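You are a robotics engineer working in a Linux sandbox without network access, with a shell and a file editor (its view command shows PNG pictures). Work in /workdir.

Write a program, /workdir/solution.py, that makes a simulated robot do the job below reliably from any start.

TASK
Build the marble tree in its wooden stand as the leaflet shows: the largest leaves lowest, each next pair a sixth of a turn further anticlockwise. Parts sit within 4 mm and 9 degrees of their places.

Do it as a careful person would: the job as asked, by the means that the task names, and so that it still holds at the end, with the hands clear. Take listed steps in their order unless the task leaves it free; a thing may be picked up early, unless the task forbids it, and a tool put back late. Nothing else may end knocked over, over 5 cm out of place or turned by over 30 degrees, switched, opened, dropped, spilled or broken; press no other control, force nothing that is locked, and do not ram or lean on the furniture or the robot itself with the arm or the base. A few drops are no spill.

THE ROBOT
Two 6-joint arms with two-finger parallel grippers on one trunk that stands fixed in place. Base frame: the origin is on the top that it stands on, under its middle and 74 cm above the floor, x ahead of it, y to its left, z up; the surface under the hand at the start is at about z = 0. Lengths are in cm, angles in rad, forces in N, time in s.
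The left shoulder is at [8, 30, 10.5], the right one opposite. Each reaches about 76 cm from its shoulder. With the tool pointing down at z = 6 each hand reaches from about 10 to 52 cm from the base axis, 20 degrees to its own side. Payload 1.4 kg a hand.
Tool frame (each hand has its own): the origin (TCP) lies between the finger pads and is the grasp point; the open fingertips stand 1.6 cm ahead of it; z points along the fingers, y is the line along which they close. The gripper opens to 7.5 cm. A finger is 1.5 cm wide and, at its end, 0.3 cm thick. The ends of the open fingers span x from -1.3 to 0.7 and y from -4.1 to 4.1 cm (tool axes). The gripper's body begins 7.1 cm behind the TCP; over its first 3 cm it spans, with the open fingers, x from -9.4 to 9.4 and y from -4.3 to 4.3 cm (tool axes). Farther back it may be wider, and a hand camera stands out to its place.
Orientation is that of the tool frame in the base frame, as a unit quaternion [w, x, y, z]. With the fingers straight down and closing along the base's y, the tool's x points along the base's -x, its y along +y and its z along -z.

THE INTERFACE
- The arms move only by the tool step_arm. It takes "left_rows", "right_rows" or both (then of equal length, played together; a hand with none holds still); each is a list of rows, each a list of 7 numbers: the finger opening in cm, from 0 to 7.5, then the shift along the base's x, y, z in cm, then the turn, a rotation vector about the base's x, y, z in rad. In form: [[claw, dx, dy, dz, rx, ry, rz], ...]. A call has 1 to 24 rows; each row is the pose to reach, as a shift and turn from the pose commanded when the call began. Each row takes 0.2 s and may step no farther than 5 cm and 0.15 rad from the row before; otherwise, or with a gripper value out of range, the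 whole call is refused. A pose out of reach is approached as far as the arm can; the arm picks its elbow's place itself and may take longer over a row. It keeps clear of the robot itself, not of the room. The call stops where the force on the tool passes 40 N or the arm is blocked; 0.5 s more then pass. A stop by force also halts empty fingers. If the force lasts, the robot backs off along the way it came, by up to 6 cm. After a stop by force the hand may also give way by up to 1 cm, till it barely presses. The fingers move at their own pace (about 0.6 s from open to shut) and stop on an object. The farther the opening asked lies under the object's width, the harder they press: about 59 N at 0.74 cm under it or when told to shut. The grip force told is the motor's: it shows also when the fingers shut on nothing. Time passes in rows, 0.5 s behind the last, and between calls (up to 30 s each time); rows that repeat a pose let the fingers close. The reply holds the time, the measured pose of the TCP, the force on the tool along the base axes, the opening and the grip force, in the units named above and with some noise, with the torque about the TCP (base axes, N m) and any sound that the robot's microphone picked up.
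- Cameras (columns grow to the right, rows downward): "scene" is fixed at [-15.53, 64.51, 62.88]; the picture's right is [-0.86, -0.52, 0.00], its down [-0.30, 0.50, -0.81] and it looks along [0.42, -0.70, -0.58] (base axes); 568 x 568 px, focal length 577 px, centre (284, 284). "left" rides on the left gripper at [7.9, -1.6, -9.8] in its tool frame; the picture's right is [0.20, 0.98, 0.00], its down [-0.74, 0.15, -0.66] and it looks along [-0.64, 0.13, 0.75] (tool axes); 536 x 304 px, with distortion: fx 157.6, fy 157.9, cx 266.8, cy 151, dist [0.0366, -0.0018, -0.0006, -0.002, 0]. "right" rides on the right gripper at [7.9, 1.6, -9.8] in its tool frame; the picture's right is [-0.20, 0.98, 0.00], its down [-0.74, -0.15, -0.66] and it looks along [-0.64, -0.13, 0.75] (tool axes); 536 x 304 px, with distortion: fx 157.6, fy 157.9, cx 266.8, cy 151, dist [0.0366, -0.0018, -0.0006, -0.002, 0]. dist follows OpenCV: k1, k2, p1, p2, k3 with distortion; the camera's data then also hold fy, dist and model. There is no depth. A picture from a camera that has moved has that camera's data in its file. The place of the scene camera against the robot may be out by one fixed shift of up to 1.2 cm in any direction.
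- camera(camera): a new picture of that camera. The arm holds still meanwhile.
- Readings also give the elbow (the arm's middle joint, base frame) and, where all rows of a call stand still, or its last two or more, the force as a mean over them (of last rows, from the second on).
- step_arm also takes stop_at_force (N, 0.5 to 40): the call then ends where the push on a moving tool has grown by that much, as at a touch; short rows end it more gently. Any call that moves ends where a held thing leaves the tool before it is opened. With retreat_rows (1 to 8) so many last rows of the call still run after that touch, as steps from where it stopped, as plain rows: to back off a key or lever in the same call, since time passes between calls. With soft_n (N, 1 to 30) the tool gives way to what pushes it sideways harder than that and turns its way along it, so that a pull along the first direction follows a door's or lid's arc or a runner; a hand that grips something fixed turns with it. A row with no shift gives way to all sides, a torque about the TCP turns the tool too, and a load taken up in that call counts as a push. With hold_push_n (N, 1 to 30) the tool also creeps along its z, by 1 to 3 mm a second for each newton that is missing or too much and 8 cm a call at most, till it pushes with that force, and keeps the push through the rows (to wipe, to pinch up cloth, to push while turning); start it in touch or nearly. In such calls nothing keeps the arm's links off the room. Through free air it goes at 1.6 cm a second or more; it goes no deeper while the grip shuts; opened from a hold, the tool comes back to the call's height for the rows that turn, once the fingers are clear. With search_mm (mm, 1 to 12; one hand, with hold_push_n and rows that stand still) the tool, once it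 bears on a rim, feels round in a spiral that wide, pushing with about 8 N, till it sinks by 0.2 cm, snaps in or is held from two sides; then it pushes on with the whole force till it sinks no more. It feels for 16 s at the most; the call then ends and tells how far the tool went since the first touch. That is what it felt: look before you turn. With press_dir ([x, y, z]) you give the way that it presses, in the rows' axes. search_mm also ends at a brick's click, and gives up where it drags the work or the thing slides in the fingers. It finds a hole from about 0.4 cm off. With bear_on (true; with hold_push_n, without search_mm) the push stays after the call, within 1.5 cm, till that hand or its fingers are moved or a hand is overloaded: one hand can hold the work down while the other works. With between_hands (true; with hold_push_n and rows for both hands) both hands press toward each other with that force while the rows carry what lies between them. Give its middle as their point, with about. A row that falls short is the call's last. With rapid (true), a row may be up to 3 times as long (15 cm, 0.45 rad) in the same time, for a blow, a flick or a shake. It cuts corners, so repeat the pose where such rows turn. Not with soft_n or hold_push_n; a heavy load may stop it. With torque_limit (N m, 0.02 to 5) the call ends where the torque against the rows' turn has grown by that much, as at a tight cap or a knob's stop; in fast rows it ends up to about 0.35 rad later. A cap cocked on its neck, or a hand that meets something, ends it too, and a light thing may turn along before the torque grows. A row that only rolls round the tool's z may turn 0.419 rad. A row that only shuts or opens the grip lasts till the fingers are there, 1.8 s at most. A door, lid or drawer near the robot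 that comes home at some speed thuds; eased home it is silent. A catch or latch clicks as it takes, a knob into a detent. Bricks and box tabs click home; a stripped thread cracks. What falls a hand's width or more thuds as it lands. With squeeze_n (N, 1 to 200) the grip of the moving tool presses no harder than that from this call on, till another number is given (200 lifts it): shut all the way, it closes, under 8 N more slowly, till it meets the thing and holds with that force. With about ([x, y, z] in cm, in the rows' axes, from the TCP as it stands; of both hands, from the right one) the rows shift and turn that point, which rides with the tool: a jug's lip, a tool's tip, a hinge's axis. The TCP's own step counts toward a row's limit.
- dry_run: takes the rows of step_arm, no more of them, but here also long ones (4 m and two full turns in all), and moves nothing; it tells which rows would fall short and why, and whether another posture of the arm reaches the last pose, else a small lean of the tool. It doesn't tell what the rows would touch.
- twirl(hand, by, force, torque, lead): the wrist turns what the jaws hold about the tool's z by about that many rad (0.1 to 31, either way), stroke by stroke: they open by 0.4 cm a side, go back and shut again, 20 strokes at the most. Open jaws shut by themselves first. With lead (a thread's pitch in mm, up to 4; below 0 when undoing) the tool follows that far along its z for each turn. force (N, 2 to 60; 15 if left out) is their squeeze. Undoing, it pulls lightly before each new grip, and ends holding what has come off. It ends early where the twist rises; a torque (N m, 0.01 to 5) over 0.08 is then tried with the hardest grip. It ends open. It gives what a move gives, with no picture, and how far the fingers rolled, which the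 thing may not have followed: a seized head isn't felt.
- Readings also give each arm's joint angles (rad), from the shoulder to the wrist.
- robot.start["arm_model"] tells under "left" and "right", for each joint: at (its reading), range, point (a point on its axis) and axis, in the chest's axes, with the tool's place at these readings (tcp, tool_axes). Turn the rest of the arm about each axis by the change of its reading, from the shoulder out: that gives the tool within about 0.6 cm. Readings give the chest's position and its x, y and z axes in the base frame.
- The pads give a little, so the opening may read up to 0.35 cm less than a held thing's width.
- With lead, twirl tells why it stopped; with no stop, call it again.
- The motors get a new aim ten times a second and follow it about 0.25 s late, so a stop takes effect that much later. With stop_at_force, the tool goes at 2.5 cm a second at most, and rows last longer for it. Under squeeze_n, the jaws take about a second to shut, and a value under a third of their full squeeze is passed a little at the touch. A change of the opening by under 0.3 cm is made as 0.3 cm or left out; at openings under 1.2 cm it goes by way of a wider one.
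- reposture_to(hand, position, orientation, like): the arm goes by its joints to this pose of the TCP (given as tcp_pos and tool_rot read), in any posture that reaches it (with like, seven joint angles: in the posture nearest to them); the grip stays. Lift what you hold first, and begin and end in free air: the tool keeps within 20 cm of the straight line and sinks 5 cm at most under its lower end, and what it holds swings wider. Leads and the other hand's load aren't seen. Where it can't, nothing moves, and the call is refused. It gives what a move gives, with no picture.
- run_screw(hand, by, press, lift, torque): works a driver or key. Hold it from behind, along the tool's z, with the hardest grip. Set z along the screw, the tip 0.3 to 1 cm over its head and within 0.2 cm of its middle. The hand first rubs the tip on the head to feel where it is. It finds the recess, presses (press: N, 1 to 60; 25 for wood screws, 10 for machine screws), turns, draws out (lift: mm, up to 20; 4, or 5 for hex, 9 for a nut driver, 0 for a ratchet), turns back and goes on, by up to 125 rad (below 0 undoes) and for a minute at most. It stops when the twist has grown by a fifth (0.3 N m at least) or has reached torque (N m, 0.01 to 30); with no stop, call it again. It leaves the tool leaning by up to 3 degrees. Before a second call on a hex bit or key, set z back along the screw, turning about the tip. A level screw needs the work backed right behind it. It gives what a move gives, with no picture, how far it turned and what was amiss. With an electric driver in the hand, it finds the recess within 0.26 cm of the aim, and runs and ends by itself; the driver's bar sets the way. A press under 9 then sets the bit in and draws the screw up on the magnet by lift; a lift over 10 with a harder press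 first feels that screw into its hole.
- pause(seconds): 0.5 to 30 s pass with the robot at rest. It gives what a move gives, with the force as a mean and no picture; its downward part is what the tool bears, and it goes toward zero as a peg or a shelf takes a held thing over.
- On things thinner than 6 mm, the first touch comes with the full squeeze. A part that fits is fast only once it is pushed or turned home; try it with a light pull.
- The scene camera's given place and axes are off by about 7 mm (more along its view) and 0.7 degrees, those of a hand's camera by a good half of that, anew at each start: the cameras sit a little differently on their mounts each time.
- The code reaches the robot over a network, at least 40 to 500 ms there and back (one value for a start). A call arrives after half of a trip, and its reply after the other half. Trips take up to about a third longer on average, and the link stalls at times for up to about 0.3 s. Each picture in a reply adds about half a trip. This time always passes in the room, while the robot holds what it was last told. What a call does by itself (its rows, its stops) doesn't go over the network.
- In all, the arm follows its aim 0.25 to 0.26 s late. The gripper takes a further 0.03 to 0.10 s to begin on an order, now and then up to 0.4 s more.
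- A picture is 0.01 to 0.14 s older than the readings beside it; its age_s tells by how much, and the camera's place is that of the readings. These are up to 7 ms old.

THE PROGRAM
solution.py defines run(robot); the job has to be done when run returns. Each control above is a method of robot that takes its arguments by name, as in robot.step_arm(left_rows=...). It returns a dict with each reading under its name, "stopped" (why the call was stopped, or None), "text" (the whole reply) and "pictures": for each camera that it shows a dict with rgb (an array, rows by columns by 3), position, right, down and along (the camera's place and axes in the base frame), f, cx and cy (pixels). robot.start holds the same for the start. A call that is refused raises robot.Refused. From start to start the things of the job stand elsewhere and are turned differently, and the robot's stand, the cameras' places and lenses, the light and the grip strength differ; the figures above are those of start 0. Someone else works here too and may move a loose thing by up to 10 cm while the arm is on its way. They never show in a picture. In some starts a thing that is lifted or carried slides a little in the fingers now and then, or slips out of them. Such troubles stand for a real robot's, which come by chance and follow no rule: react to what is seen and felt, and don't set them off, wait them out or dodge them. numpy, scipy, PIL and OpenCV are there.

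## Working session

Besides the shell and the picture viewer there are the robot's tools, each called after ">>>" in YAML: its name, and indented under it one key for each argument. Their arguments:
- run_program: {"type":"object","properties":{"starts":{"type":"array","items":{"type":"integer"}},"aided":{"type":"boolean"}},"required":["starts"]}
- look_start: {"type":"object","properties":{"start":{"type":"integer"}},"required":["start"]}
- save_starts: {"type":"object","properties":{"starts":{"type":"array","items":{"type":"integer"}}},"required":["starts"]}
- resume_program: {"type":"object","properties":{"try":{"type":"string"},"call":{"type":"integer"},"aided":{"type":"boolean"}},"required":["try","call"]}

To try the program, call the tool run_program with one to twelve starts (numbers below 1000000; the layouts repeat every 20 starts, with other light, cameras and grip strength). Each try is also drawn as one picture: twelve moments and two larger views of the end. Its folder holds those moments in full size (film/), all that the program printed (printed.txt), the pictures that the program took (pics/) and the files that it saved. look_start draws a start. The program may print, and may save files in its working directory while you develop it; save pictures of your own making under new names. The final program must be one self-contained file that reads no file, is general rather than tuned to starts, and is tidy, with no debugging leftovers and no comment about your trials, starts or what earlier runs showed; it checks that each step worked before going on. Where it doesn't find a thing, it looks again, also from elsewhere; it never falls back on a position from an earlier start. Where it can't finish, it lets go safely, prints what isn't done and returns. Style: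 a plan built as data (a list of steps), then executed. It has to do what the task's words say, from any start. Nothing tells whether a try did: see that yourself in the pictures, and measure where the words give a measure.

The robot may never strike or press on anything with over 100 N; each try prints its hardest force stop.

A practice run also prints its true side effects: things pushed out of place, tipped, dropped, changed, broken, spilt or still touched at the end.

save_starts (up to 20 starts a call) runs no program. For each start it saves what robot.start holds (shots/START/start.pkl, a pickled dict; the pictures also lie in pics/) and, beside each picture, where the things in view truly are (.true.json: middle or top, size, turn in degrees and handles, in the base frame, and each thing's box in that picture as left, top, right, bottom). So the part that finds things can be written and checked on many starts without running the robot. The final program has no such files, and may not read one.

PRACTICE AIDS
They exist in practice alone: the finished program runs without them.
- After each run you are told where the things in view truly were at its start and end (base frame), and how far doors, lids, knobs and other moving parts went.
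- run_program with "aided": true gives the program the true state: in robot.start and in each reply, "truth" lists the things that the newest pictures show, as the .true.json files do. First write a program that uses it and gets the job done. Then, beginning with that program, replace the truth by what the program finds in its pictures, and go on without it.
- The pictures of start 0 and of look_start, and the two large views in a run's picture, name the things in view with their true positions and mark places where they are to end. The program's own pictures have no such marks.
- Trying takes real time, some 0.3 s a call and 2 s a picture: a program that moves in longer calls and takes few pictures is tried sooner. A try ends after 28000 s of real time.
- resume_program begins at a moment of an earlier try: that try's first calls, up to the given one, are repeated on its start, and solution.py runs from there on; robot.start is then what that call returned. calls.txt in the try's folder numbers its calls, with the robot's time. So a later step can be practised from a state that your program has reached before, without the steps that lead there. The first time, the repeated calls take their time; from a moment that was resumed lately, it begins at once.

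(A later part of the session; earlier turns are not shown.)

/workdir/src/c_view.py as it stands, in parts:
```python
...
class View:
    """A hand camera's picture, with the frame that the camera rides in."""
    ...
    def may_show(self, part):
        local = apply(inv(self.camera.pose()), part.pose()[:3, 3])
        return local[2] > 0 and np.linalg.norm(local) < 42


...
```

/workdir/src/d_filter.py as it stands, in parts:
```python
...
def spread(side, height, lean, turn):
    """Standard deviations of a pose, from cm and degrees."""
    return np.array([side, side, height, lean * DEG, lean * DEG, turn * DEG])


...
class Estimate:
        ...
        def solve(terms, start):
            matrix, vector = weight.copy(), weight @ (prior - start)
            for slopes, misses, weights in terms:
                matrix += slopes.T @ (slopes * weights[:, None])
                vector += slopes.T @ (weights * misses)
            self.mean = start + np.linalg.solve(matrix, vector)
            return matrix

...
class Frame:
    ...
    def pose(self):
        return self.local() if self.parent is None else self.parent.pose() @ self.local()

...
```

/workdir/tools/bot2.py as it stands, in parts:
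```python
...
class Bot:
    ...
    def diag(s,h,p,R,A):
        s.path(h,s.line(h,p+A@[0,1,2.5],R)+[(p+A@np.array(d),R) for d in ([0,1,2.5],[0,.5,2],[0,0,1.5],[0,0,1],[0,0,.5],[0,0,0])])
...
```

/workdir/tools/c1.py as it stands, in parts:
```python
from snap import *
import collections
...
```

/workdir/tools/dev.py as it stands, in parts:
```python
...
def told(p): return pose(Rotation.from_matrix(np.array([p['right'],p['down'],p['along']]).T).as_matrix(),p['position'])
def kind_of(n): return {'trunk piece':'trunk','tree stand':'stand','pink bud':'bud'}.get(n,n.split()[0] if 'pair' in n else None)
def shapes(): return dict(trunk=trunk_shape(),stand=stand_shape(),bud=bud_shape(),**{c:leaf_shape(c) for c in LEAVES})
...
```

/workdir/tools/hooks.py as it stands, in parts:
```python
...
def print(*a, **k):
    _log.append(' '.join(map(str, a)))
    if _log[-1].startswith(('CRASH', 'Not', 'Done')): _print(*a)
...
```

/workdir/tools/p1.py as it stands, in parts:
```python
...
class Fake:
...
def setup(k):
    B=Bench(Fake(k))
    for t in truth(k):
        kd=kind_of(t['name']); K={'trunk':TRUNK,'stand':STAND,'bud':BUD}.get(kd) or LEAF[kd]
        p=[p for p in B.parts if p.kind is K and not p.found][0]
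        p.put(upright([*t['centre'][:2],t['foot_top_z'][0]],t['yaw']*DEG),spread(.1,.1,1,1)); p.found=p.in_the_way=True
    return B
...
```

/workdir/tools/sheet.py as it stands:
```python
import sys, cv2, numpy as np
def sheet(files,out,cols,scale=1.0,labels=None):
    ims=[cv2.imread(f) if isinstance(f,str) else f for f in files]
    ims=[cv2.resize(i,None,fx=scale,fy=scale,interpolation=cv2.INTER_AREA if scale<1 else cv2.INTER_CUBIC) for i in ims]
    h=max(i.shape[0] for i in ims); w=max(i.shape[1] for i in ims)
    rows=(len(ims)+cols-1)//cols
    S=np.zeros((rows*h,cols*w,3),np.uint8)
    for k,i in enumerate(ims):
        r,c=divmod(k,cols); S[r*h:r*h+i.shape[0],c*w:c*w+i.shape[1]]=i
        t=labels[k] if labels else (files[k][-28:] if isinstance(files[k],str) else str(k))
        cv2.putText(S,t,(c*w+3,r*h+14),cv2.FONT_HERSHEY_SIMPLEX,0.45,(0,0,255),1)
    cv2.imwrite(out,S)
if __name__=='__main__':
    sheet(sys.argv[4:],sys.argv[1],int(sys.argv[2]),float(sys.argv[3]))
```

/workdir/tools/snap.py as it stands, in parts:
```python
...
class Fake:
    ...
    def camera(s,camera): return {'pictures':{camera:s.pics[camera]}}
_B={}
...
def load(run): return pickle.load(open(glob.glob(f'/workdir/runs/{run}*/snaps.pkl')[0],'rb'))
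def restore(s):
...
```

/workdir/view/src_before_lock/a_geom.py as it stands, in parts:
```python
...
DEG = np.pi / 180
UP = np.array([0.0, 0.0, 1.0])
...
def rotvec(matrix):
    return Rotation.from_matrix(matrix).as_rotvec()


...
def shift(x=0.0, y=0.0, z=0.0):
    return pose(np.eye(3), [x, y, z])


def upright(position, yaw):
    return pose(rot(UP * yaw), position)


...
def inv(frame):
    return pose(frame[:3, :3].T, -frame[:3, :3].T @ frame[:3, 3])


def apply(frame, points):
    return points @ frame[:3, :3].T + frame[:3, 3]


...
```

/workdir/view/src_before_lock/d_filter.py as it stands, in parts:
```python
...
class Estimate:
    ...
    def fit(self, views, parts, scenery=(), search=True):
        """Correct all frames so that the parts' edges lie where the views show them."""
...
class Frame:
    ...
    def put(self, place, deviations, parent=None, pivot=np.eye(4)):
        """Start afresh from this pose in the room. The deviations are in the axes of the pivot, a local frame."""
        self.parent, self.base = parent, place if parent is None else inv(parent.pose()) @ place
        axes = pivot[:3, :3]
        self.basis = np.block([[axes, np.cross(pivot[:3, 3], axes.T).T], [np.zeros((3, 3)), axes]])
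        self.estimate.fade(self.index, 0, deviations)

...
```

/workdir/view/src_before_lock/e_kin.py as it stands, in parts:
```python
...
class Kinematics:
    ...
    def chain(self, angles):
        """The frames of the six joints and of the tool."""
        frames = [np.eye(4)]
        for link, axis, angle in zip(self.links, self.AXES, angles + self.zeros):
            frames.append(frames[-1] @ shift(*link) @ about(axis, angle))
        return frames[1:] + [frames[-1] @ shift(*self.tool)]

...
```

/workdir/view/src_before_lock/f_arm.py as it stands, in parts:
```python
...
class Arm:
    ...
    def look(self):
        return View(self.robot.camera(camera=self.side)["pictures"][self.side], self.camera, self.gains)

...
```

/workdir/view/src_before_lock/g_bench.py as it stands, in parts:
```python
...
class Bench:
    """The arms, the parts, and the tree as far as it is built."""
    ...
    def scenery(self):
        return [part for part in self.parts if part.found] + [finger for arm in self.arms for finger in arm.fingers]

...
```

View /workdir/view/a.png

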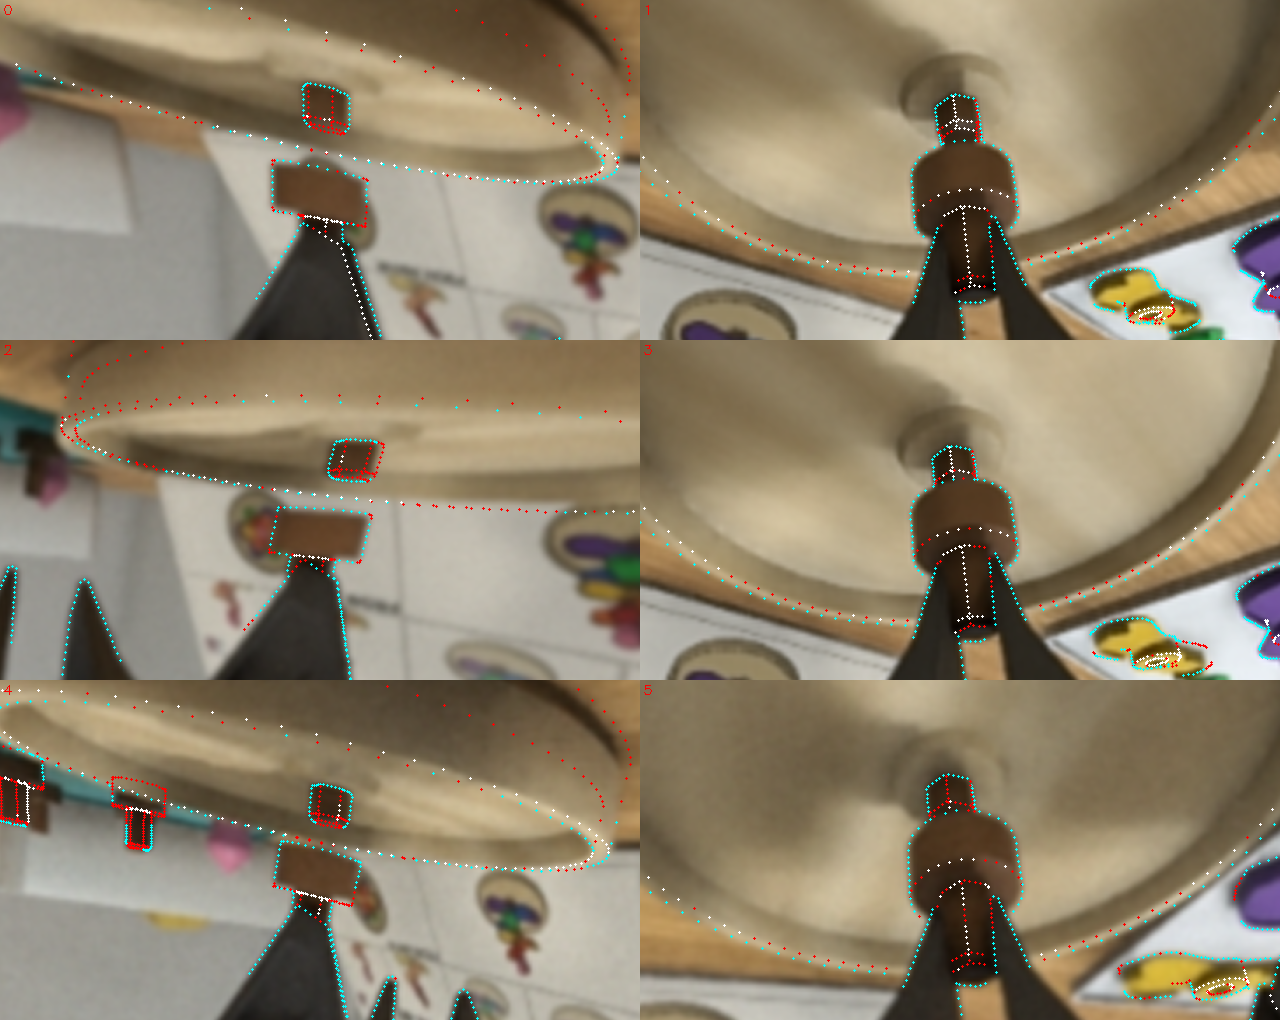

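```bash
cd /workdir && cat > tools/r1.py <<'E'
from snap import *
# true camera poses from truth-registered views -> view/cams.pkl
out=[]
for run in sys.argv[1:]:
    for i,s in enumerate(load(run)):
        b,arms,T=restore(s); E=b.estimate
        for arm in arms:
            b,_,_=restore(s); parts=[]
            for p in b.parts:
                if not p.found or p in [a.held for a in b.arms]: continue
                c=apply(p.pose(),p.shape.points[:,2].max()/2*UP); Tk=[t for t in T if kind_of(t['name'])==kind_of(p.kind.name.replace('stand','tree stand').replace('bud','pink bud'))]
                if not Tk: continue
                t=min(Tk,key=lambda t:np.linalg.norm(c-t['centre']))
                if np.linalg.norm(c-t['centre'])<2.5 and t['tilt']<3: parts.append((p,upright([*t['centre'][:2],t['foot_top_z'][0]],t['yaw']*DEG)))
            if len(parts)<2: continue
            d=np.mean([q[:3,3]-p.pose()[:3,3] for p,q in parts],0); cam=shift(*d)@arm.camera.pose()
            for p,q in parts: p.put(q,spread(.03,.03,.2,.4))
            read=arm.hand.base; arm.camera.put(cam,spread(.6,.6,2,2)); v=arm.look(); v.may_show=lambda p:p.colour!='dark' and View.may_show(v,p)
            g=E.fit([v],[p for p,_ in parts],b.scenery()); a=np.sum(list(g.values()),0); ix=arm.camera.index
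            if a[0]>.65*a[1] and a[1]>250: out.append(dict(run=run,i=i,side=arm.side,angles=arm.angles,read=read,told=told(_B['r'].pics[arm.side]),cam=arm.camera.pose(),cov=E.covariance[np.ix_(ix,ix)]))
    print(run,len(out))
pickle.dump(out,open('view/cams.pkl','wb'))
E
sed -i 's/^from snap import \*/from snap import *\nfrom snap import _B/' tools/r1.py; time python3 tools/r1.py 015 019_start0 019_start4 019_start8 013
cat > tools/r2.py <<'E'
from dev import *
import p1
from scipy.optimize import minimize
C=pickle.load(open('view/cams.pkl','rb')); B=Bench(p1.Fake(0)); K={a.side:a.kinematics for a in B.arms}
def adj(T): R,p=T[:3,:3],T[:3,3]; return np.block([[R,np.cross(p,R.T).T],[np.zeros((3,3)),R]])
G={}
for c in C:
    e=inv(c['told'])@c['cam']; c['e']=np.r_[e[:3,3],rotvec(e[:3,:3])]; c['A']=adj(inv(c['told'])@c['read']); G.setdefault((c['run'],c['side']),[]).append(c)
def basis(c):
    k=K[c['side']]; *J,tool=k.chain(c['angles']); ax=np.array([f[:3,a] for f,a in zip(J,k.AXES)]); lev=np.array([tool[:3,3]-f[:3,3] for f in J])
    tw=np.c_[np.cross(ax,lev)@tool[:3,:3],ax@tool[:3,:3]].T
    com=apply(tool,np.array([-3,0,-10.])); load=np.array([np.cross(a,com-f[:3,3])[2] for a,f in zip(ax,J)]); sc=np.array([1,25,25,10,5,2])
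    return c['A']@np.c_[tw,(tw*load/sc)[:,1:],(tw*np.tanh(load/sc*4))[:,1:],tw*(c['angles']-[0,0,1.5,1.2,0,0]),np.r_[tool[:3,:3].T,np.zeros((3,3))],(np.r_[tool[:3,:3].T@np.cross(np.eye(3),tool[:3,3]-k.base).T,tool[:3,:3].T])[:,:2]],c['A']@tw
for c in C: c['B'],c['tw']=basis(c)
names=['off']*6+['sag']*3+['sagw']*2+['play']*3+['playw']*2+['scale']*6+['base']*3+['tilt']*2; U=list(dict.fromkeys(names))+['camt','camr','pt','pr','pj']
def nll(x,show=False):
    s=dict(zip(U,np.exp(x))); t=0
    for key,g in G.items():
        M=np.vstack([np.c_[c['B'],np.eye(6)] for c in g]); P=np.array([s[n] for n in names]+[s['camt']]*3+[s['camr']]*3)**2; S=M*P@M.T
        an=np.array([c['angles'] for c in g]); kk=np.exp(-(cdist(an,an)/.6)**1.5); A=np.vstack([c['A'] for c in g]); W=np.vstack([c['tw'] for c in g])
        S+=np.kron(kk,np.ones((6,6)))*(A*np.repeat([s['pt'],s['pr']],3)**2@A.T+s['pj']**2*W@W.T)
        for i,c in enumerate(g): S[6*i:6*i+6,6*i:6*i+6]+=2*c['cov']
        e=np.concatenate([c['e'] for c in g]); L=np.linalg.cholesky(S); z=np.linalg.solve(L,e); t+=.5*z@z+np.log(np.diag(L)).sum()
        if show: m=P*(M.T@np.linalg.solve(S,e)); print(key,len(g),'off',(m[:6]*1e3).round(),'sag',(m[6:11]*1e3).round(),'play',(m[11:16]*1e3).round(),'scale',(m[16:22]*1e3).round())
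    return t
x0=np.log([.03,.015,.01,.005,.005,.005,.1,.003,.3,.007,.1,.005,.005]); r=minimize(nll,x0,method='L-BFGS-B',bounds=[(-8,1)]*13,options=dict(maxiter=30))
print(nll(x0),r.fun,dict(zip(U,np.exp(r.x).round(4).tolist()))); nll(r.x,True)
E
python3 tools/r2.py
```

```text
015 40
019_start0 69
019_start4 109
019_start8 126
013 203
-4427.3700116463915 -4650.090985273604 {'off': 0.0262, 'sag': 0.0039, 'sagw': 0.0105, 'play': 0.0038, 'playw': 0.0009, 'scale': 0.0003, 'base': 0.7319, 'tilt': 0.0117, 'camt': 0.3077, 'camr': 0.004, 'pt': 0.0437, 'pr': 0.0003, 'pj': 0.0016}
('015', 'right') 22 off [ 12.  12.   7. -43.  20.  18.] sag [ -5.   1.   1. -14.   1.] play [-0. -0.  1. -0.  0.] scale [-0.  0. -0. -0. -0.  0.]
('015', 'left') 18 off [ 4.  4.  6. 53. 14. 22.] sag [-4. -1. -1. -6. -1.] play [-0. -0. -1. -0. -0.] scale [-0.  0. -0.  0. -0. -0.]
('019_start0', 'right') 14 off [ 7.  2. 16. 59.  4. 54.] sag [-4.  1. -1. -6. -0.] play [-0. -0. -1. -0. -0.] scale [-0.  0. -0. -0. -0. -0.]
('019_start0', 'left') 15 off [ -3.  -8.   3. -14. -36.  -0.] sag [-1.  1.  1. -3.  1.] play [ 0. -0.  1. -0.  0.] scale [ 0.  0.  0.  0. -0.  0.]
('019_start4', 'right') 22 off [  3.   2.  -5. -57.   4.   2.] sag [-1. -0. -2.  7.  1.] play [-0.  0. -1.  0.  0.] scale [ 0.  0.  0. -0.  0. -0.]
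('019_start4', 'left') 18 off [-11.   2.  10.  69. -55.  14.] sag [ 0. -0.  1. -4.  1.] play [-0. -0. -4. -0.  0.] scale [ 0. -0. -0.  0. -0. -0.]
('019_start8', 'right') 13 off [ -3. -11.  12.  -0.  18.  16.] sag [-3. -1. -0. -2.  0.] play [ 0. -0. -0. -0.  0.] scale [-0.  0. -0. -0. -0.  0.]
('019_start8', 'left') 4 off [-24.  -0.  10.  -4.  -8.  53.] sag [-0. -0.  0.  1. -0.] play [ 0. -0.  0.  0. -0.] scale [ 0.  0.  0.  0.  0. -0.]
('013', 'right') 42 off [ 10.   2.   4. -35.  14.  19.] sag [-2.  0.  0. -1. -0.] play [-0. -0.  0. -0. -0.] scale [ 0.  0.  0. -0. -0.  0.]
('013', 'left') 35 off [19.  5. 19. 28. 18. 38.] sag [ 0. -1. -0.  0.  1.] play [-0. -0. -1.  0.  0.] scale [-0. -0.  0.  0.  0.  0.]
real	0m43.952s
user	1m23.344s
sys	0m0.230s
```

```bash
cd /workdir && python3 - <<'E'
s=open('tools/r2.py').read()
s=s.replace("names=['off']*6+['sag']*3+['sagw']*2+['play']*3+['playw']*2+['scale']*6+['base']*3+['tilt']*2","names=['off']*3+['offw']*3+['sag']*3+['sagw']*2+['play']*3+['playw']*2+['scale']*6+['base']*2+['basez']+['tilt']*2")
s=s.replace("[.03,.015,.01,.005,.005,.005,.1,.003,.3,.007,.1,.005,.005]","[.01,.04,.005,.01,.004,.002,.002,.5,.5,.01,.3,.005,.05,.001,.002]").replace('*13','*15')
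s=s.replace("'play',(m[11:16]*1e3).round(),'scale',(m[16:22]*1e3).round())","'base',m[22:25],'tilt',(m[25:27]*1e3).round(),'cam',m[27:30],(m[30:]*1e3).round())")
open('tools/r2.py','w').write(s)
E
python3 tools/r2.py
```

```text
-4655.235513374092 -4673.095986454579 {'off': 0.0065, 'offw': 0.0357, 'sag': 0.0037, 'sagw': 0.0111, 'play': 0.0018, 'playw': 0.0011, 'scale': 0.0003, 'base': 0.8701, 'basez': 0.2957, 'tilt': 0.0108, 'camt': 0.3108, 'camr': 0.0039, 'pt': 0.0375, 'pr': 0.0003, 'pj': 0.0017}
('015', 'right') 22 off [ 10.   7.   3. -40.  20.  16.] sag [ -6.  -0.   0. -13.   2.] base [-0.74  0.23  0.15] tilt [  3. -18.] cam [ 0.36  0.28 -0.22] [-2.  4.  3.]
('015', 'left') 18 off [ 3.  2.  3. 56. 14. 21.] sag [-4. -2. -1. -7. -1.] base [ 1.35  0.09 -0.1 ] tilt [  4. -14.] cam [ 0.53 -0.37  0.05] [ 5. -1. -2.]
('019_start0', 'right') 14 off [ 6.  1.  7. 66.  3. 54.] sag [-4. -1. -0. -7. -0.] base [ 1.85 -0.53 -0.32] tilt [  3. -16.] cam [-0.21  0.35 -0.2 ] [ 3. -3. -1.]
('019_start0', 'left') 15 off [ -2.  -4.   2. -16. -37.   1.] sag [-0. -0.  1. -4.  1.] base [-0.26 -0.43 -0.16] tilt [ 5. -8.] cam [-0.03  0.11  0.05] [ 1. -1. -1.]
('019_start4', 'right') 22 off [  1.   0.  -1. -59.   5.  -0.] sag [-1.  0. -2.  8.  1.] base [-1.45  0.02  0.11] tilt [-4. -6.] cam [-0.22  0.34  0.07] [-4.  1.  1.]
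('019_start4', 'left') 18 off [ -8.   1.   5.  73. -54.  16.] sag [-0. -2.  1. -5.  1.] base [ 2.01 -0.35 -0.44] tilt [  8. -15.] cam [ 0.06 -0.29 -0.2 ] [ 0.  0. -0.]
('019_start8', 'right') 13 off [-2. -5.  3.  7. 18. 17.] sag [-2. -2. -0. -2.  1.] base [ 0.07 -0.13  0.11] tilt [-3. -0.] cam [-0.2  -0.15 -0.78] [-2. -1. -0.]
('019_start8', 'left') 4 off [ -3.   1.   2. -10.   8.  69.] sag [-1. -1.  0.  1. -0.] base [-0.46  0.34 -0.19] tilt [ 7. -7.] cam [-0.13 -0.19 -0.03] [-1. -2.  0.]
('013', 'right') 42 off [  6.   1.   2. -34.  13.  16.] sag [-2. -0.  0. -1. -0.] base [-0.67  0.11  0.1 ] tilt [ -4. -16.] cam [ 0.41  0.15 -0.18] [1. 1. 0.]
('013', 'left') 35 off [ 7.  2.  4. 43. 15. 27.] sag [ 0. -2. -0.  1.  1.] base [ 0.75  0.58 -0.21] tilt [11. -3.] cam [ 0.12 -0.12  0.04] [-0. -0.  1.]
```

```bash
cd /workdir && wc -l src/*.py && cat mk.sh && ls tools runs
```

```text
   23 src/a2_const.py
   84 src/a_geom.py
  123 src/b_shape.py
  171 src/c_view.py
  181 src/d_filter.py
   83 src/e_kin.py
  186 src/f_arm.py
  138 src/g_bench.py
  136 src/h_plan.py
  305 src/i_build.py
 1430 total
#!/bin/bash
# mk.sh [dev [limit]]
cd /workdir; cat src/a_geom.py src/a2_const.py src/[b-z]_*.py > solution.py
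if [ "$1" = dev ]; then cat tools/hooks.py >> solution.py; [ -n "$2" ] && echo "_D['limit']=$2" >> solution.py; fi
python3 -m py_compile solution.py; rm -rf __pycache__
runs:
002_start1
003_start0
004_start0
005_start0
005_start7
006_start12
007_start1
008_start0
009_start0
010_start0
011_start12
012_start1
013_start1
014_start1
015_start1
016_start1
017_start1
018_start0
018_start12
018_start4
018_start8
019_start0
019_start4
019_start8

tools:
base.py
bot2.py
c1.py
c2.py
cam.py
colstat.py
dbg.sh
dev.py
e1.py
e2.py
e3.py
e4.py
e5.py
e6.py
e7.py
ed.py
fitshape.py
fitstand.py
g1.py
g2.py
g3.py
g4.py
g5.py
g6.py
hooks.py
kin.py
p1.py
r1.py
r2.py
reg.py
s1.py
s2.py
s3.py
s4.py
shapes0.py
sheet.py
sim.py
snap.py
t1.py
t2.py
t3.py
txt.py
v.py
vis0.py
```

```bash
cd /workdir && cat src/a_geom.py src/a2_const.py src/b_shape.py src/c_view.py
```

```text
from collections import namedtuple
from itertools import combinations, islice, product

import cv2
import numpy as np
from scipy.spatial import ConvexHull, cKDTree
from scipy.spatial.distance import cdist
from scipy.spatial.transform import Rotation

DEG = np.pi / 180
UP = np.array([0.0, 0.0, 1.0])


# ---------------------------------------------------------------- geometry

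def rot(vector):
    return cv2.Rodrigues(np.array(vector, float))[0]


def rotvec(matrix):
    return Rotation.from_matrix(matrix).as_rotvec()


def pose(matrix, position):
    out = np.eye(4)
    out[:3, :3], out[:3, 3] = matrix, position
    return out


def shift(x=0.0, y=0.0, z=0.0):
    return pose(np.eye(3), [x, y, z])


def upright(position, yaw):
    return pose(rot(UP * yaw), position)


def twisted(twist):
    return pose(rot(twist[3:]), twist[:3])


def inv(frame):
    return pose(frame[:3, :3].T, -frame[:3, :3].T @ frame[:3, 3])


def apply(frame, points):
    return points @ frame[:3, :3].T + frame[:3, 3]


def unit(vectors):
    return vectors / np.maximum(np.linalg.norm(vectors, axis=-1, keepdims=True), 1e-12)


def wrap(angle, period=2 * np.pi):
    return (angle + period / 2) % period - period / 2


def yaw_of(frame):
    return np.arctan2(frame[1, 0] - frame[0, 1], frame[0, 0] + frame[1, 1])


def lean_of(frame):
    return np.arccos(np.clip(frame[2, 2], -1, 1))


def apart(a, b):
    """Distance and angle between two poses."""
    cosine = ((a[:3, :3] * b[:3, :3]).sum() - 1) / 2
    return np.linalg.norm(a[:3, 3] - b[:3, 3]), np.arccos(np.clip(cosine, -1, 1))


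def between(a, b, share):
    turn = rot(share * rotvec(b[:3, :3] @ a[:3, :3].T))
    return pose(turn @ a[:3, :3], a[:3, 3] + share * (b[:3, 3] - a[:3, 3]))


def ring(radius, sides=32, phase=0.0):
    angles = phase + np.arange(sides) * 2 * np.pi / sides
    return radius * np.c_[np.cos(angles), np.sin(angles)]


def hexagon(across_flats):
    return ring(across_flats / np.sqrt(3), 6, np.pi / 6)


# ---------------------------------------------------------------- the kit (cm)

LEAVES = ["purple", "blue", "green", "yellow", "orange", "red"]  # largest first
HUB, HUB_HEIGHT, HOLE = 1.4, 1.2, 1.25
PEG, CHAMFER, CHAMFER_IN = 1.2, 0.2, 0.11
TRUNK_BODY, TRUNK_TOP = 1.5, 3.7
STAND_RADIUS, STAND_INNER, STAND_RIM, STAND_FLOOR = 9.57, 9.1, 2.45, 1.2
STAND_SEAT, STAND_TOP = 1.6, 2.7
WING_PLATE, WING_WALL = 0.25, 1.0
LARGEST_WING = [(0.9, 1.3), (1.95, 1.6), (3.9, 2.18), (4.7, 2.35), (5.5, 2.33), (6.25, 2.0), (7.0, 1.25), (7.72, 0)]
SMALLEST_WING = [(0.9, 1.15), (1.95, 1.3), (2.6, 1.39), (3.05, 1.42), (3.45, 1.35), (3.9, 1.1), (4.3, 0.6), (4.72, 0)]
BUD_PROFILE = [(1.4, 0), (1.4, 1.5), (1.65, 2.0), (1.6, 2.6), (1.2, 3.2), (0.6, 3.7), (0.03, 4.1)]
TRAY_FLOOR = 0.4
FINGER_BACK, FINGER_END = 0.7, 1.6
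FINGER_SECTIONS = [(-5.3, -9.6, 2.5, 2.0), (-3.2, -5.4, 1.5, 0.8), (-1.35, -3.5, 0.68, 0.1), (1.6, -0.55, 0.16, 0.1)]

# Colour: (hue, its tolerance, least and greatest saturation).
COLOURS = {
    "purple": (268, 22, 0.22, 1.1), "blue": (218, 20, 0.3, 1.1), "green": (135, 28, 0.28, 1.1),
    "yellow": (50, 9, 0.5, 1.1), "orange": (22, 10, 0.55, 1.1), "red": (0, 12, 0.4, 1.1),
    "pink": (330, 22, 0.18, 0.75), "wood": (40, 14, 0.1, 0.44), "table": (34, 12, 0.3, 0.72),
}

# ---------------------------------------------------------------- the parts' shapes

SHARP, SMOOTH, HOLLOW = range(3)


class Shape:
    """Points along a part's edges, and convex solids that tell what it hides."""

    def __init__(self):
        self.rows, self.solids = [], []

    def edge(self, a, b, face1, face2, kind, colour, spacing=0.2):
        length = np.linalg.norm(b - a)
        count = max(1, round(length / spacing))
        for t in (np.arange(count) + 0.5) / count:
            self.rows.append((a + t * (b - a), unit(b - a), face1, face2, kind, length / count, colour))

    def prism(self, outline, low, high):
        sides = np.roll(outline, -1, 0) - outline
        normals = unit(np.c_[sides[:, 1], -sides[:, 0], np.zeros(len(sides))])
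        walls = np.c_[normals, (normals[:, :2] * outline).sum(1)]
        self.solids.append(np.vstack([walls, [[0, 0, -1, -low], [0, 0, 1, high]]]))

    def lathe(self, levels, colour, sides=SMOOTH, soft_rings=(), spacing=0.2):
        """Edges of a body that is given as (outline, height) pairs from its foot on."""
        rings = [np.c_[outline, np.full(len(outline), z)] for outline, z in levels]
        bands = [unit(np.cross(np.roll(a, -1, 0) - a, b - a)) for a, b in zip(rings, rings[1:])]
        count = len(rings[0])
        faces = [np.tile(-UP, (count, 1))] + bands + [np.tile(UP, (count, 1))]
        for i in range(count):
            for k, points in enumerate(rings):
                a, b = points[i], points[(i + 1) % count]
                convex = np.cross(faces[k][i], faces[k + 1][i]) @ (b - a) < 0
                kind = SMOOTH if k in soft_rings else SHARP if convex else HOLLOW
                self.edge(a, b, faces[k][i], faces[k + 1][i], kind, colour, spacing)
            for k, band in enumerate(bands):
                if levels[k][1] != levels[k + 1][1]:
                    self.edge(rings[k][i], rings[k + 1][i], band[i - 1], band[i], sides, colour, spacing)

    def peg(self, low, high):
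        self.lathe([(hexagon(PEG), low), (hexagon(PEG), high - CHAMFER), (hexagon(PEG - 2 * CHAMFER_IN), high)],
                   "brown", SHARP, soft_rings=(0,), spacing=0.15)
        self.prism(hexagon(PEG), low, high - CHAMFER)

    def finish(self, footprint=None):
        self.footprint = footprint
        (self.points, self.tangents, self.face1, self.face2,
         self.kinds, self.lengths, self.colours) = map(np.array, zip(*self.rows))
        self.reach = np.linalg.norm(self.points, axis=1).max()
        return self

    def hides(self, eye, points, beyond=1.0, swell=-0.02):
        """Which of the rays from the eye to the points pass through the part."""
        hidden = np.zeros(len(points), bool)
        for planes in self.solids:
            room = planes[:, 3] + swell - planes[:, :3] @ eye
            rate = (points - eye) @ planes[:, :3].T
            t = room / np.where(np.abs(rate) < 1e-9, 1e-9, rate)
            hidden |= np.where(rate < 0, t, 0).max(1) < np.minimum(np.where(rate < 0, beyond, t).min(1), beyond)
        return hidden


def stand_shape():
    shape = Shape()
    shape.lathe([(ring(STAND_RADIUS, 96), 0), (ring(STAND_RADIUS, 96), STAND_RIM),
                 (ring(STAND_INNER, 96), STAND_RIM), (ring(STAND_INNER, 96), STAND_FLOOR)], "wood",
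                soft_rings=(3,), spacing=0.6)
    shape.peg(STAND_SEAT, STAND_TOP)
    return shape.finish(ring(STAND_RADIUS))


def trunk_shape():
    shape = Shape()
    shape.lathe([(ring(HUB), 0), (ring(HUB), TRUNK_BODY)], "brown")
    shape.prism(ring(HUB), 0, TRUNK_BODY)
    shape.peg(TRUNK_BODY, TRUNK_TOP)
    return shape.finish(ring(HUB))


def bud_shape():
    shape = Shape()
    shape.lathe([(ring(r), z) for r, z in BUD_PROFILE], "pink", soft_rings=range(1, len(BUD_PROFILE)))
    for (r0, z0), (r1, z1) in zip(BUD_PROFILE, BUD_PROFILE[1:]):
        shape.prism(ring(min(r0, r1)), z0, z1)
    return shape.finish(ring(max(BUD_PROFILE)[0]))


def leaf_shape(colour):
    size = LEAVES.index(colour) / (len(LEAVES) - 1)
    x, y = ((1 - size) * np.array(LARGEST_WING) + size * np.array(SMALLEST_WING)).T
    shape = Shape()
    shape.lathe([(ring(HUB), 0), (ring(HUB), HUB_HEIGHT)], colour)
    shape.prism(ring(HUB), 0, HUB_HEIGHT)
    hole = np.c_[hexagon(HOLE), np.full(6, HUB_HEIGHT)]
    for a, b in zip(hole, np.roll(hole, -1, 0)):
        shape.edge(a, b, UP, -unit((a + b) * [1, 1, 0]), SHARP, colour)
    wing = np.vstack([np.c_[x, -y], np.c_[x, y][-2::-1]])
    for outline in (wing, -wing):
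        shape.prism(outline, 0, WING_PLATE)
        for i, (a, b) in enumerate(zip(outline, outline[1:])):
            out = unit(np.array([b[1] - a[1], a[0] - b[0], 0]))
            walled = len(x) - 2 <= i < len(outline) - 2
            height = WING_WALL if walled else WING_PLATE
            if walled:
                shape.prism(np.array([a, b, b - 0.2 * out[:2], a - 0.2 * out[:2]]), 0, height)
            shape.edge(np.r_[a, height], np.r_[b, height], UP, out, SMOOTH, colour, 0.3)
            shape.edge(np.r_[a, 0], np.r_[b, 0], -UP, out, SMOOTH, colour, 0.3)
    return shape.finish(np.vstack([wing, -wing]))


def finger_shape(side):
    """A finger in the tool's axes, with its inner face at y = 0. Only its last 3 cm have edges."""
    levels = [(np.array([(front, 0), (FINGER_BACK, 0), (FINGER_BACK, side * thick), (front, side * rib)])[::side], z)
              for z, front, thick, rib in FINGER_SECTIONS]
    shape = Shape()
    shape.lathe(levels[-2:], "dark", SMOOTH, (0, 1))
    shape.rows = [row for row in shape.rows if row[0][2] > levels[-2][1]]
    for pair in zip(levels, levels[1:]):
        planes = ConvexHull(np.vstack([np.c_[outline, np.full(4, z)] for outline, z in pair])).equations
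        shape.solids.append(np.unique(planes.round(6), axis=0) * [1, 1, 1, -1])
    shape.prism(np.array([(-10, -4.5), (0.7, -4.5), (0.7, 3), (-10, 3)])[::side] * [1, side], -8.5, -5.3)
    return shape.finish()

# ---------------------------------------------------------------- pictures

def ramp(values, middle, width):
    return np.clip((values - middle) / width + 0.5, 0, 1)


def white_balance(picture):
    """Gains that make the paper and the walls in a picture neutral."""
    rgb = cv2.GaussianBlur(picture["rgb"].astype(np.float32), (0, 0), 1).reshape(-1, 3)
    pale = rgb[(rgb.min(1) > 0.76 * rgb.max(1)) & (rgb.max(1) > 110) & (rgb.max(1) < 250)]
    if len(pale) < 500:
        return np.ones(3)
    return np.clip([1, 1, 0.96] / np.median(pale / pale[:, 1:2], axis=0), 0.88, 1.14)


class View:
    """A hand camera's picture, with the frame that the camera rides in."""

    def __init__(self, picture, camera, gains):
        self.image = cv2.GaussianBlur((picture["rgb"] * gains).astype(np.float32), (0, 0), 0.6)
        self.hsv = cv2.cvtColor(self.image, cv2.COLOR_RGB2HSV)
        self.focal = np.array([picture["f"], picture.get("fy", picture["f"])])
        self.centre = np.array([picture["cx"], picture["cy"]])
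        self.distortion = np.array(picture.get("dist", np.zeros(5)), float)
        self.camera, self.masks = camera, {}

    def mask(self, colour):
        """How well each pixel has that colour, from 0 to 1; "dark" is the grippers'."""
        if colour not in self.masks:
            hue, saturation, value = cv2.split(self.hsv)
            if colour == "dark":
                mask = ramp(-saturation * value, -40, 20) * ramp(-value, -105, 30)
            elif colour == "brown":  # Redder than wood that is as bright; in the shade it takes on what is near.
                red, _, blue = cv2.split(np.log((self.image + 8) / (self.image[..., 1:2] + 8)))
                lit = ramp(red - 0.0009 * np.maximum(value - 70, 0), 0.18, 0.08) * ramp(-blue, 0.08, 0.08)
                shaded = 0.7 * ramp(-value, -62, 16) * ramp(-blue, 0.17, 0.08) * ramp(red, -0.2, 0.1)
                mask = np.maximum(lit, shaded) * ramp(-red, -0.47, 0.1) * ramp(blue, -0.72, 0.12)
            else:
                middle, tolerance, least, most = COLOURS[colour]
                mask = (ramp(-np.abs(wrap(hue - middle, 360)), -tolerance, 0.6 * tolerance)
                        * ramp(saturation, least, 0.14) * ramp(-saturation, -most, 0.14)
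                        * ramp(saturation * value, 12, 8))
            self.masks[colour] = mask.astype(np.float32)
        return self.masks[colour]

    def project(self, points):
        local = apply(inv(self.camera.pose()), points)
        x, y = np.moveaxis(local[..., :2] / np.maximum(local[..., 2:], 1e-3), -1, 0)
        k1, k2, p1, p2, k3 = self.distortion
        r2 = np.minimum(x * x + y * y, 6)
        gain = 1 + r2 * (k1 + r2 * (k2 + r2 * k3))
        bent = np.stack([x * gain + 2 * p1 * x * y + p2 * (r2 + 2 * x * x),
                         y * gain + p1 * (r2 + 2 * y * y) + 2 * p2 * x * y], -1)
        return bent * self.focal + self.centre

    def inside(self, pixels, margin=3):
        size = np.array(self.image.shape[1::-1])
        return ((pixels > margin) & (pixels < size - 1 - margin)).all(-1)

    def may_show(self, part):
        local = apply(inv(self.camera.pose()), part.pose()[:3, 3])
        return local[2] > 0 and np.linalg.norm(local) < 42


def sample(image, pixels):
    grid = pixels.astype(np.float32).reshape(len(pixels), -1, 2)
    values = cv2.remap(image, grid, None, cv2.INTER_LINEAR, borderMode=cv2.BORDER_REPLICATE)
    return values.reshape(pixels.shape[:-1] + image.shape[2:])


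class Outline:
    """The edges of one part that one view should show, and where the picture has them."""

    def __init__(self, view, part, others=()):
        self.view, self.part = view, part
        shape, place, eye = part.shape, part.pose(), view.camera.pose()[:3, 3]
        local_eye = apply(inv(place), eye)
        sight = unit(local_eye - shape.points)
        front1, front2 = (sight * shape.face1).sum(1) > 0, (sight * shape.face2).sum(1) > 0
        shown = np.choose(shape.kinds, [front1 | front2, front1 != front2, front1 & front2])
        index = np.flatnonzero(shown & view.inside(view.project(apply(place, shape.points))))
        index = index[~shape.hides(local_eye, shape.points[index])]
        across = unit(np.cross(shape.tangents[index], sight[index]))
        across *= np.where((across * (shape.face1 + shape.face2)[index]).sum(1) < 0, -1, 1)[:, None]
        points = apply(place, shape.points[index])
        beside = apply(place, shape.points[index] + 0.15 * across)
        border = (front1 != front2)[index] & ~shape.hides(local_eye, apply(inv(place), beside), 3)
        free = np.ones(len(index), bool)
        for other in others:
            back = inv(other.pose())
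            if other is not part and len(points) and other.may_hide(eye, place[:3, 3], shape.reach):
                swell = 0.12 if other.colour == "dark" != part.colour else -0.02
                for probe in (points, beside):
                    free &= ~other.shape.hides(apply(back, eye), apply(back, probe), swell=swell)
                if other.colour == part.colour:
                    border &= ~other.shape.hides(apply(back, eye), apply(back, beside), 3)
        index, points, beside = index[free], points[free], beside[free]
        self.local, self.border, self.colours = shape.points[index], border[free], shape.colours[index]
        pixels = view.project(points)
        along = (view.project(points + 0.01 * shape.tangents[index] @ place[:3, :3].T) - pixels) / 0.01
        self.spans = np.minimum(np.linalg.norm(along, axis=1) * shape.lengths[index], 4)
        self.spans[self.colours == "wood"] *= 0.25  # Wood on wood is a poor guide.
        self.normals = unit(along)[:, ::-1] * [1, -1]
        self.normals *= np.where(((view.project(beside) - pixels) * self.normals).sum(1) < 0, -1, 1)[:, None]

    def __len__(self):
        return len(self.local)

    def pixels(self):
        return self.view.project(apply(self.part.pose(), self.local))

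    def own_colour(self, pixels, index=slice(None)):
        values, colours = np.zeros(pixels.shape[:-1], np.float32), self.colours[index]
        for colour in set(colours):
            values[colours == colour] = sample(self.view.mask(colour), pixels[colours == colour])
        return values

    def patches(self):
        """The border points by colour, thinned out."""
        for colour in set(self.colours):
            index = np.flatnonzero(self.border & (self.colours == colour))
            if self.spans[index].sum() > 12:
                yield index[::1 + len(index) // 70], self.spans[index].sum()

    def scores(self, index, shifts):
        """How well these border points lie on the picture after each shift, from 0 to 1."""
        pixels, normals = self.pixels()[index, None] + shifts, self.normals[index, None]
        inner, outer = (self.own_colour(pixels + depth * normals, index) for depth in (-1.7, 1.7))
        contrast = np.linalg.norm(sample(self.view.image, pixels + 1.2 * normals)
                                  - sample(self.view.image, pixels - 1.2 * normals), axis=2)
        merit = inner * (0.2 + 0.4 * (1 - outer) + 0.4 * contrast / (contrast + 20))
        return self.spans[index] @ merit / self.spans[index].sum()

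    def match(self, reach):
        """For each edge point: how far outward the picture has it (pixels), and how surely."""
        steps = np.arange(-reach - 2, reach + 2.01, 0.5)
        pixels = self.pixels()[:, None] + steps[:, None] * self.normals[:, None]
        sideways = self.normals[:, None, ::-1] * [0.7, -0.7]
        profile = sum(sample(self.view.image, pixels + k * sideways) for k in (-1, 0, 1)) / 3
        own = self.own_colour(pixels)
        change = profile[:, 4:-2] - profile[:, 2:-4]
        slope = np.linalg.norm(change, axis=2)
        inner, outer = own[:, :-6], own[:, 6:]
        gate = inner * np.where(self.border[:, None], 1 - (0.85 if reach > 2 else 0.6) * outer, outer * (reach <= 2))
        wood = self.colours == "wood"
        gate[wood] = inner[wood] * np.where(change[wood].sum(2) < 0, 1, 0.4 * (reach <= 2))
        steps = steps[3:-3]
        peaks = (slope[:, 1:-1] >= slope[:, :-2]) & (slope[:, 1:-1] > slope[:, 2:])
        merit = peaks * (np.sqrt(slope) * gate * np.exp(-(steps / reach) ** 2))[:, 1:-1]
        rows, best = np.arange(len(merit)), merit.argmax(1) + 1
        before, top, after = (slope[rows, best + k] for k in (-1, 0, 1))
        offsets = steps[best] + np.clip(0.25 * (before - after) / np.minimum(before - 2 * top + after, -1e-6), -0.25, 0.25)
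        trust = (merit.max(1) > 0) * gate[rows, best] * top ** 2 / (top ** 2 + 10 ** 2)
        return offsets, trust

    def sharpness(self):
        """How closely all edges, the inner ones too, lie on the picture's."""
        if not len(self):
            return 0.0
        offsets, trust = self.match(1.5)
        return self.spans @ (trust * (np.exp(-(offsets / 0.6) ** 2) - 0.3))

    def agreement(self):
        """Length of border (pixels) that the picture confirms, and length that it should show."""
        if not len(self):
            return np.zeros(2)
        offsets, trust = self.match(2)
        weights = self.spans * self.border
        return np.array([weights @ ((np.abs(offsets) < 1.2) & (trust > 0.2)), weights.sum()])
```

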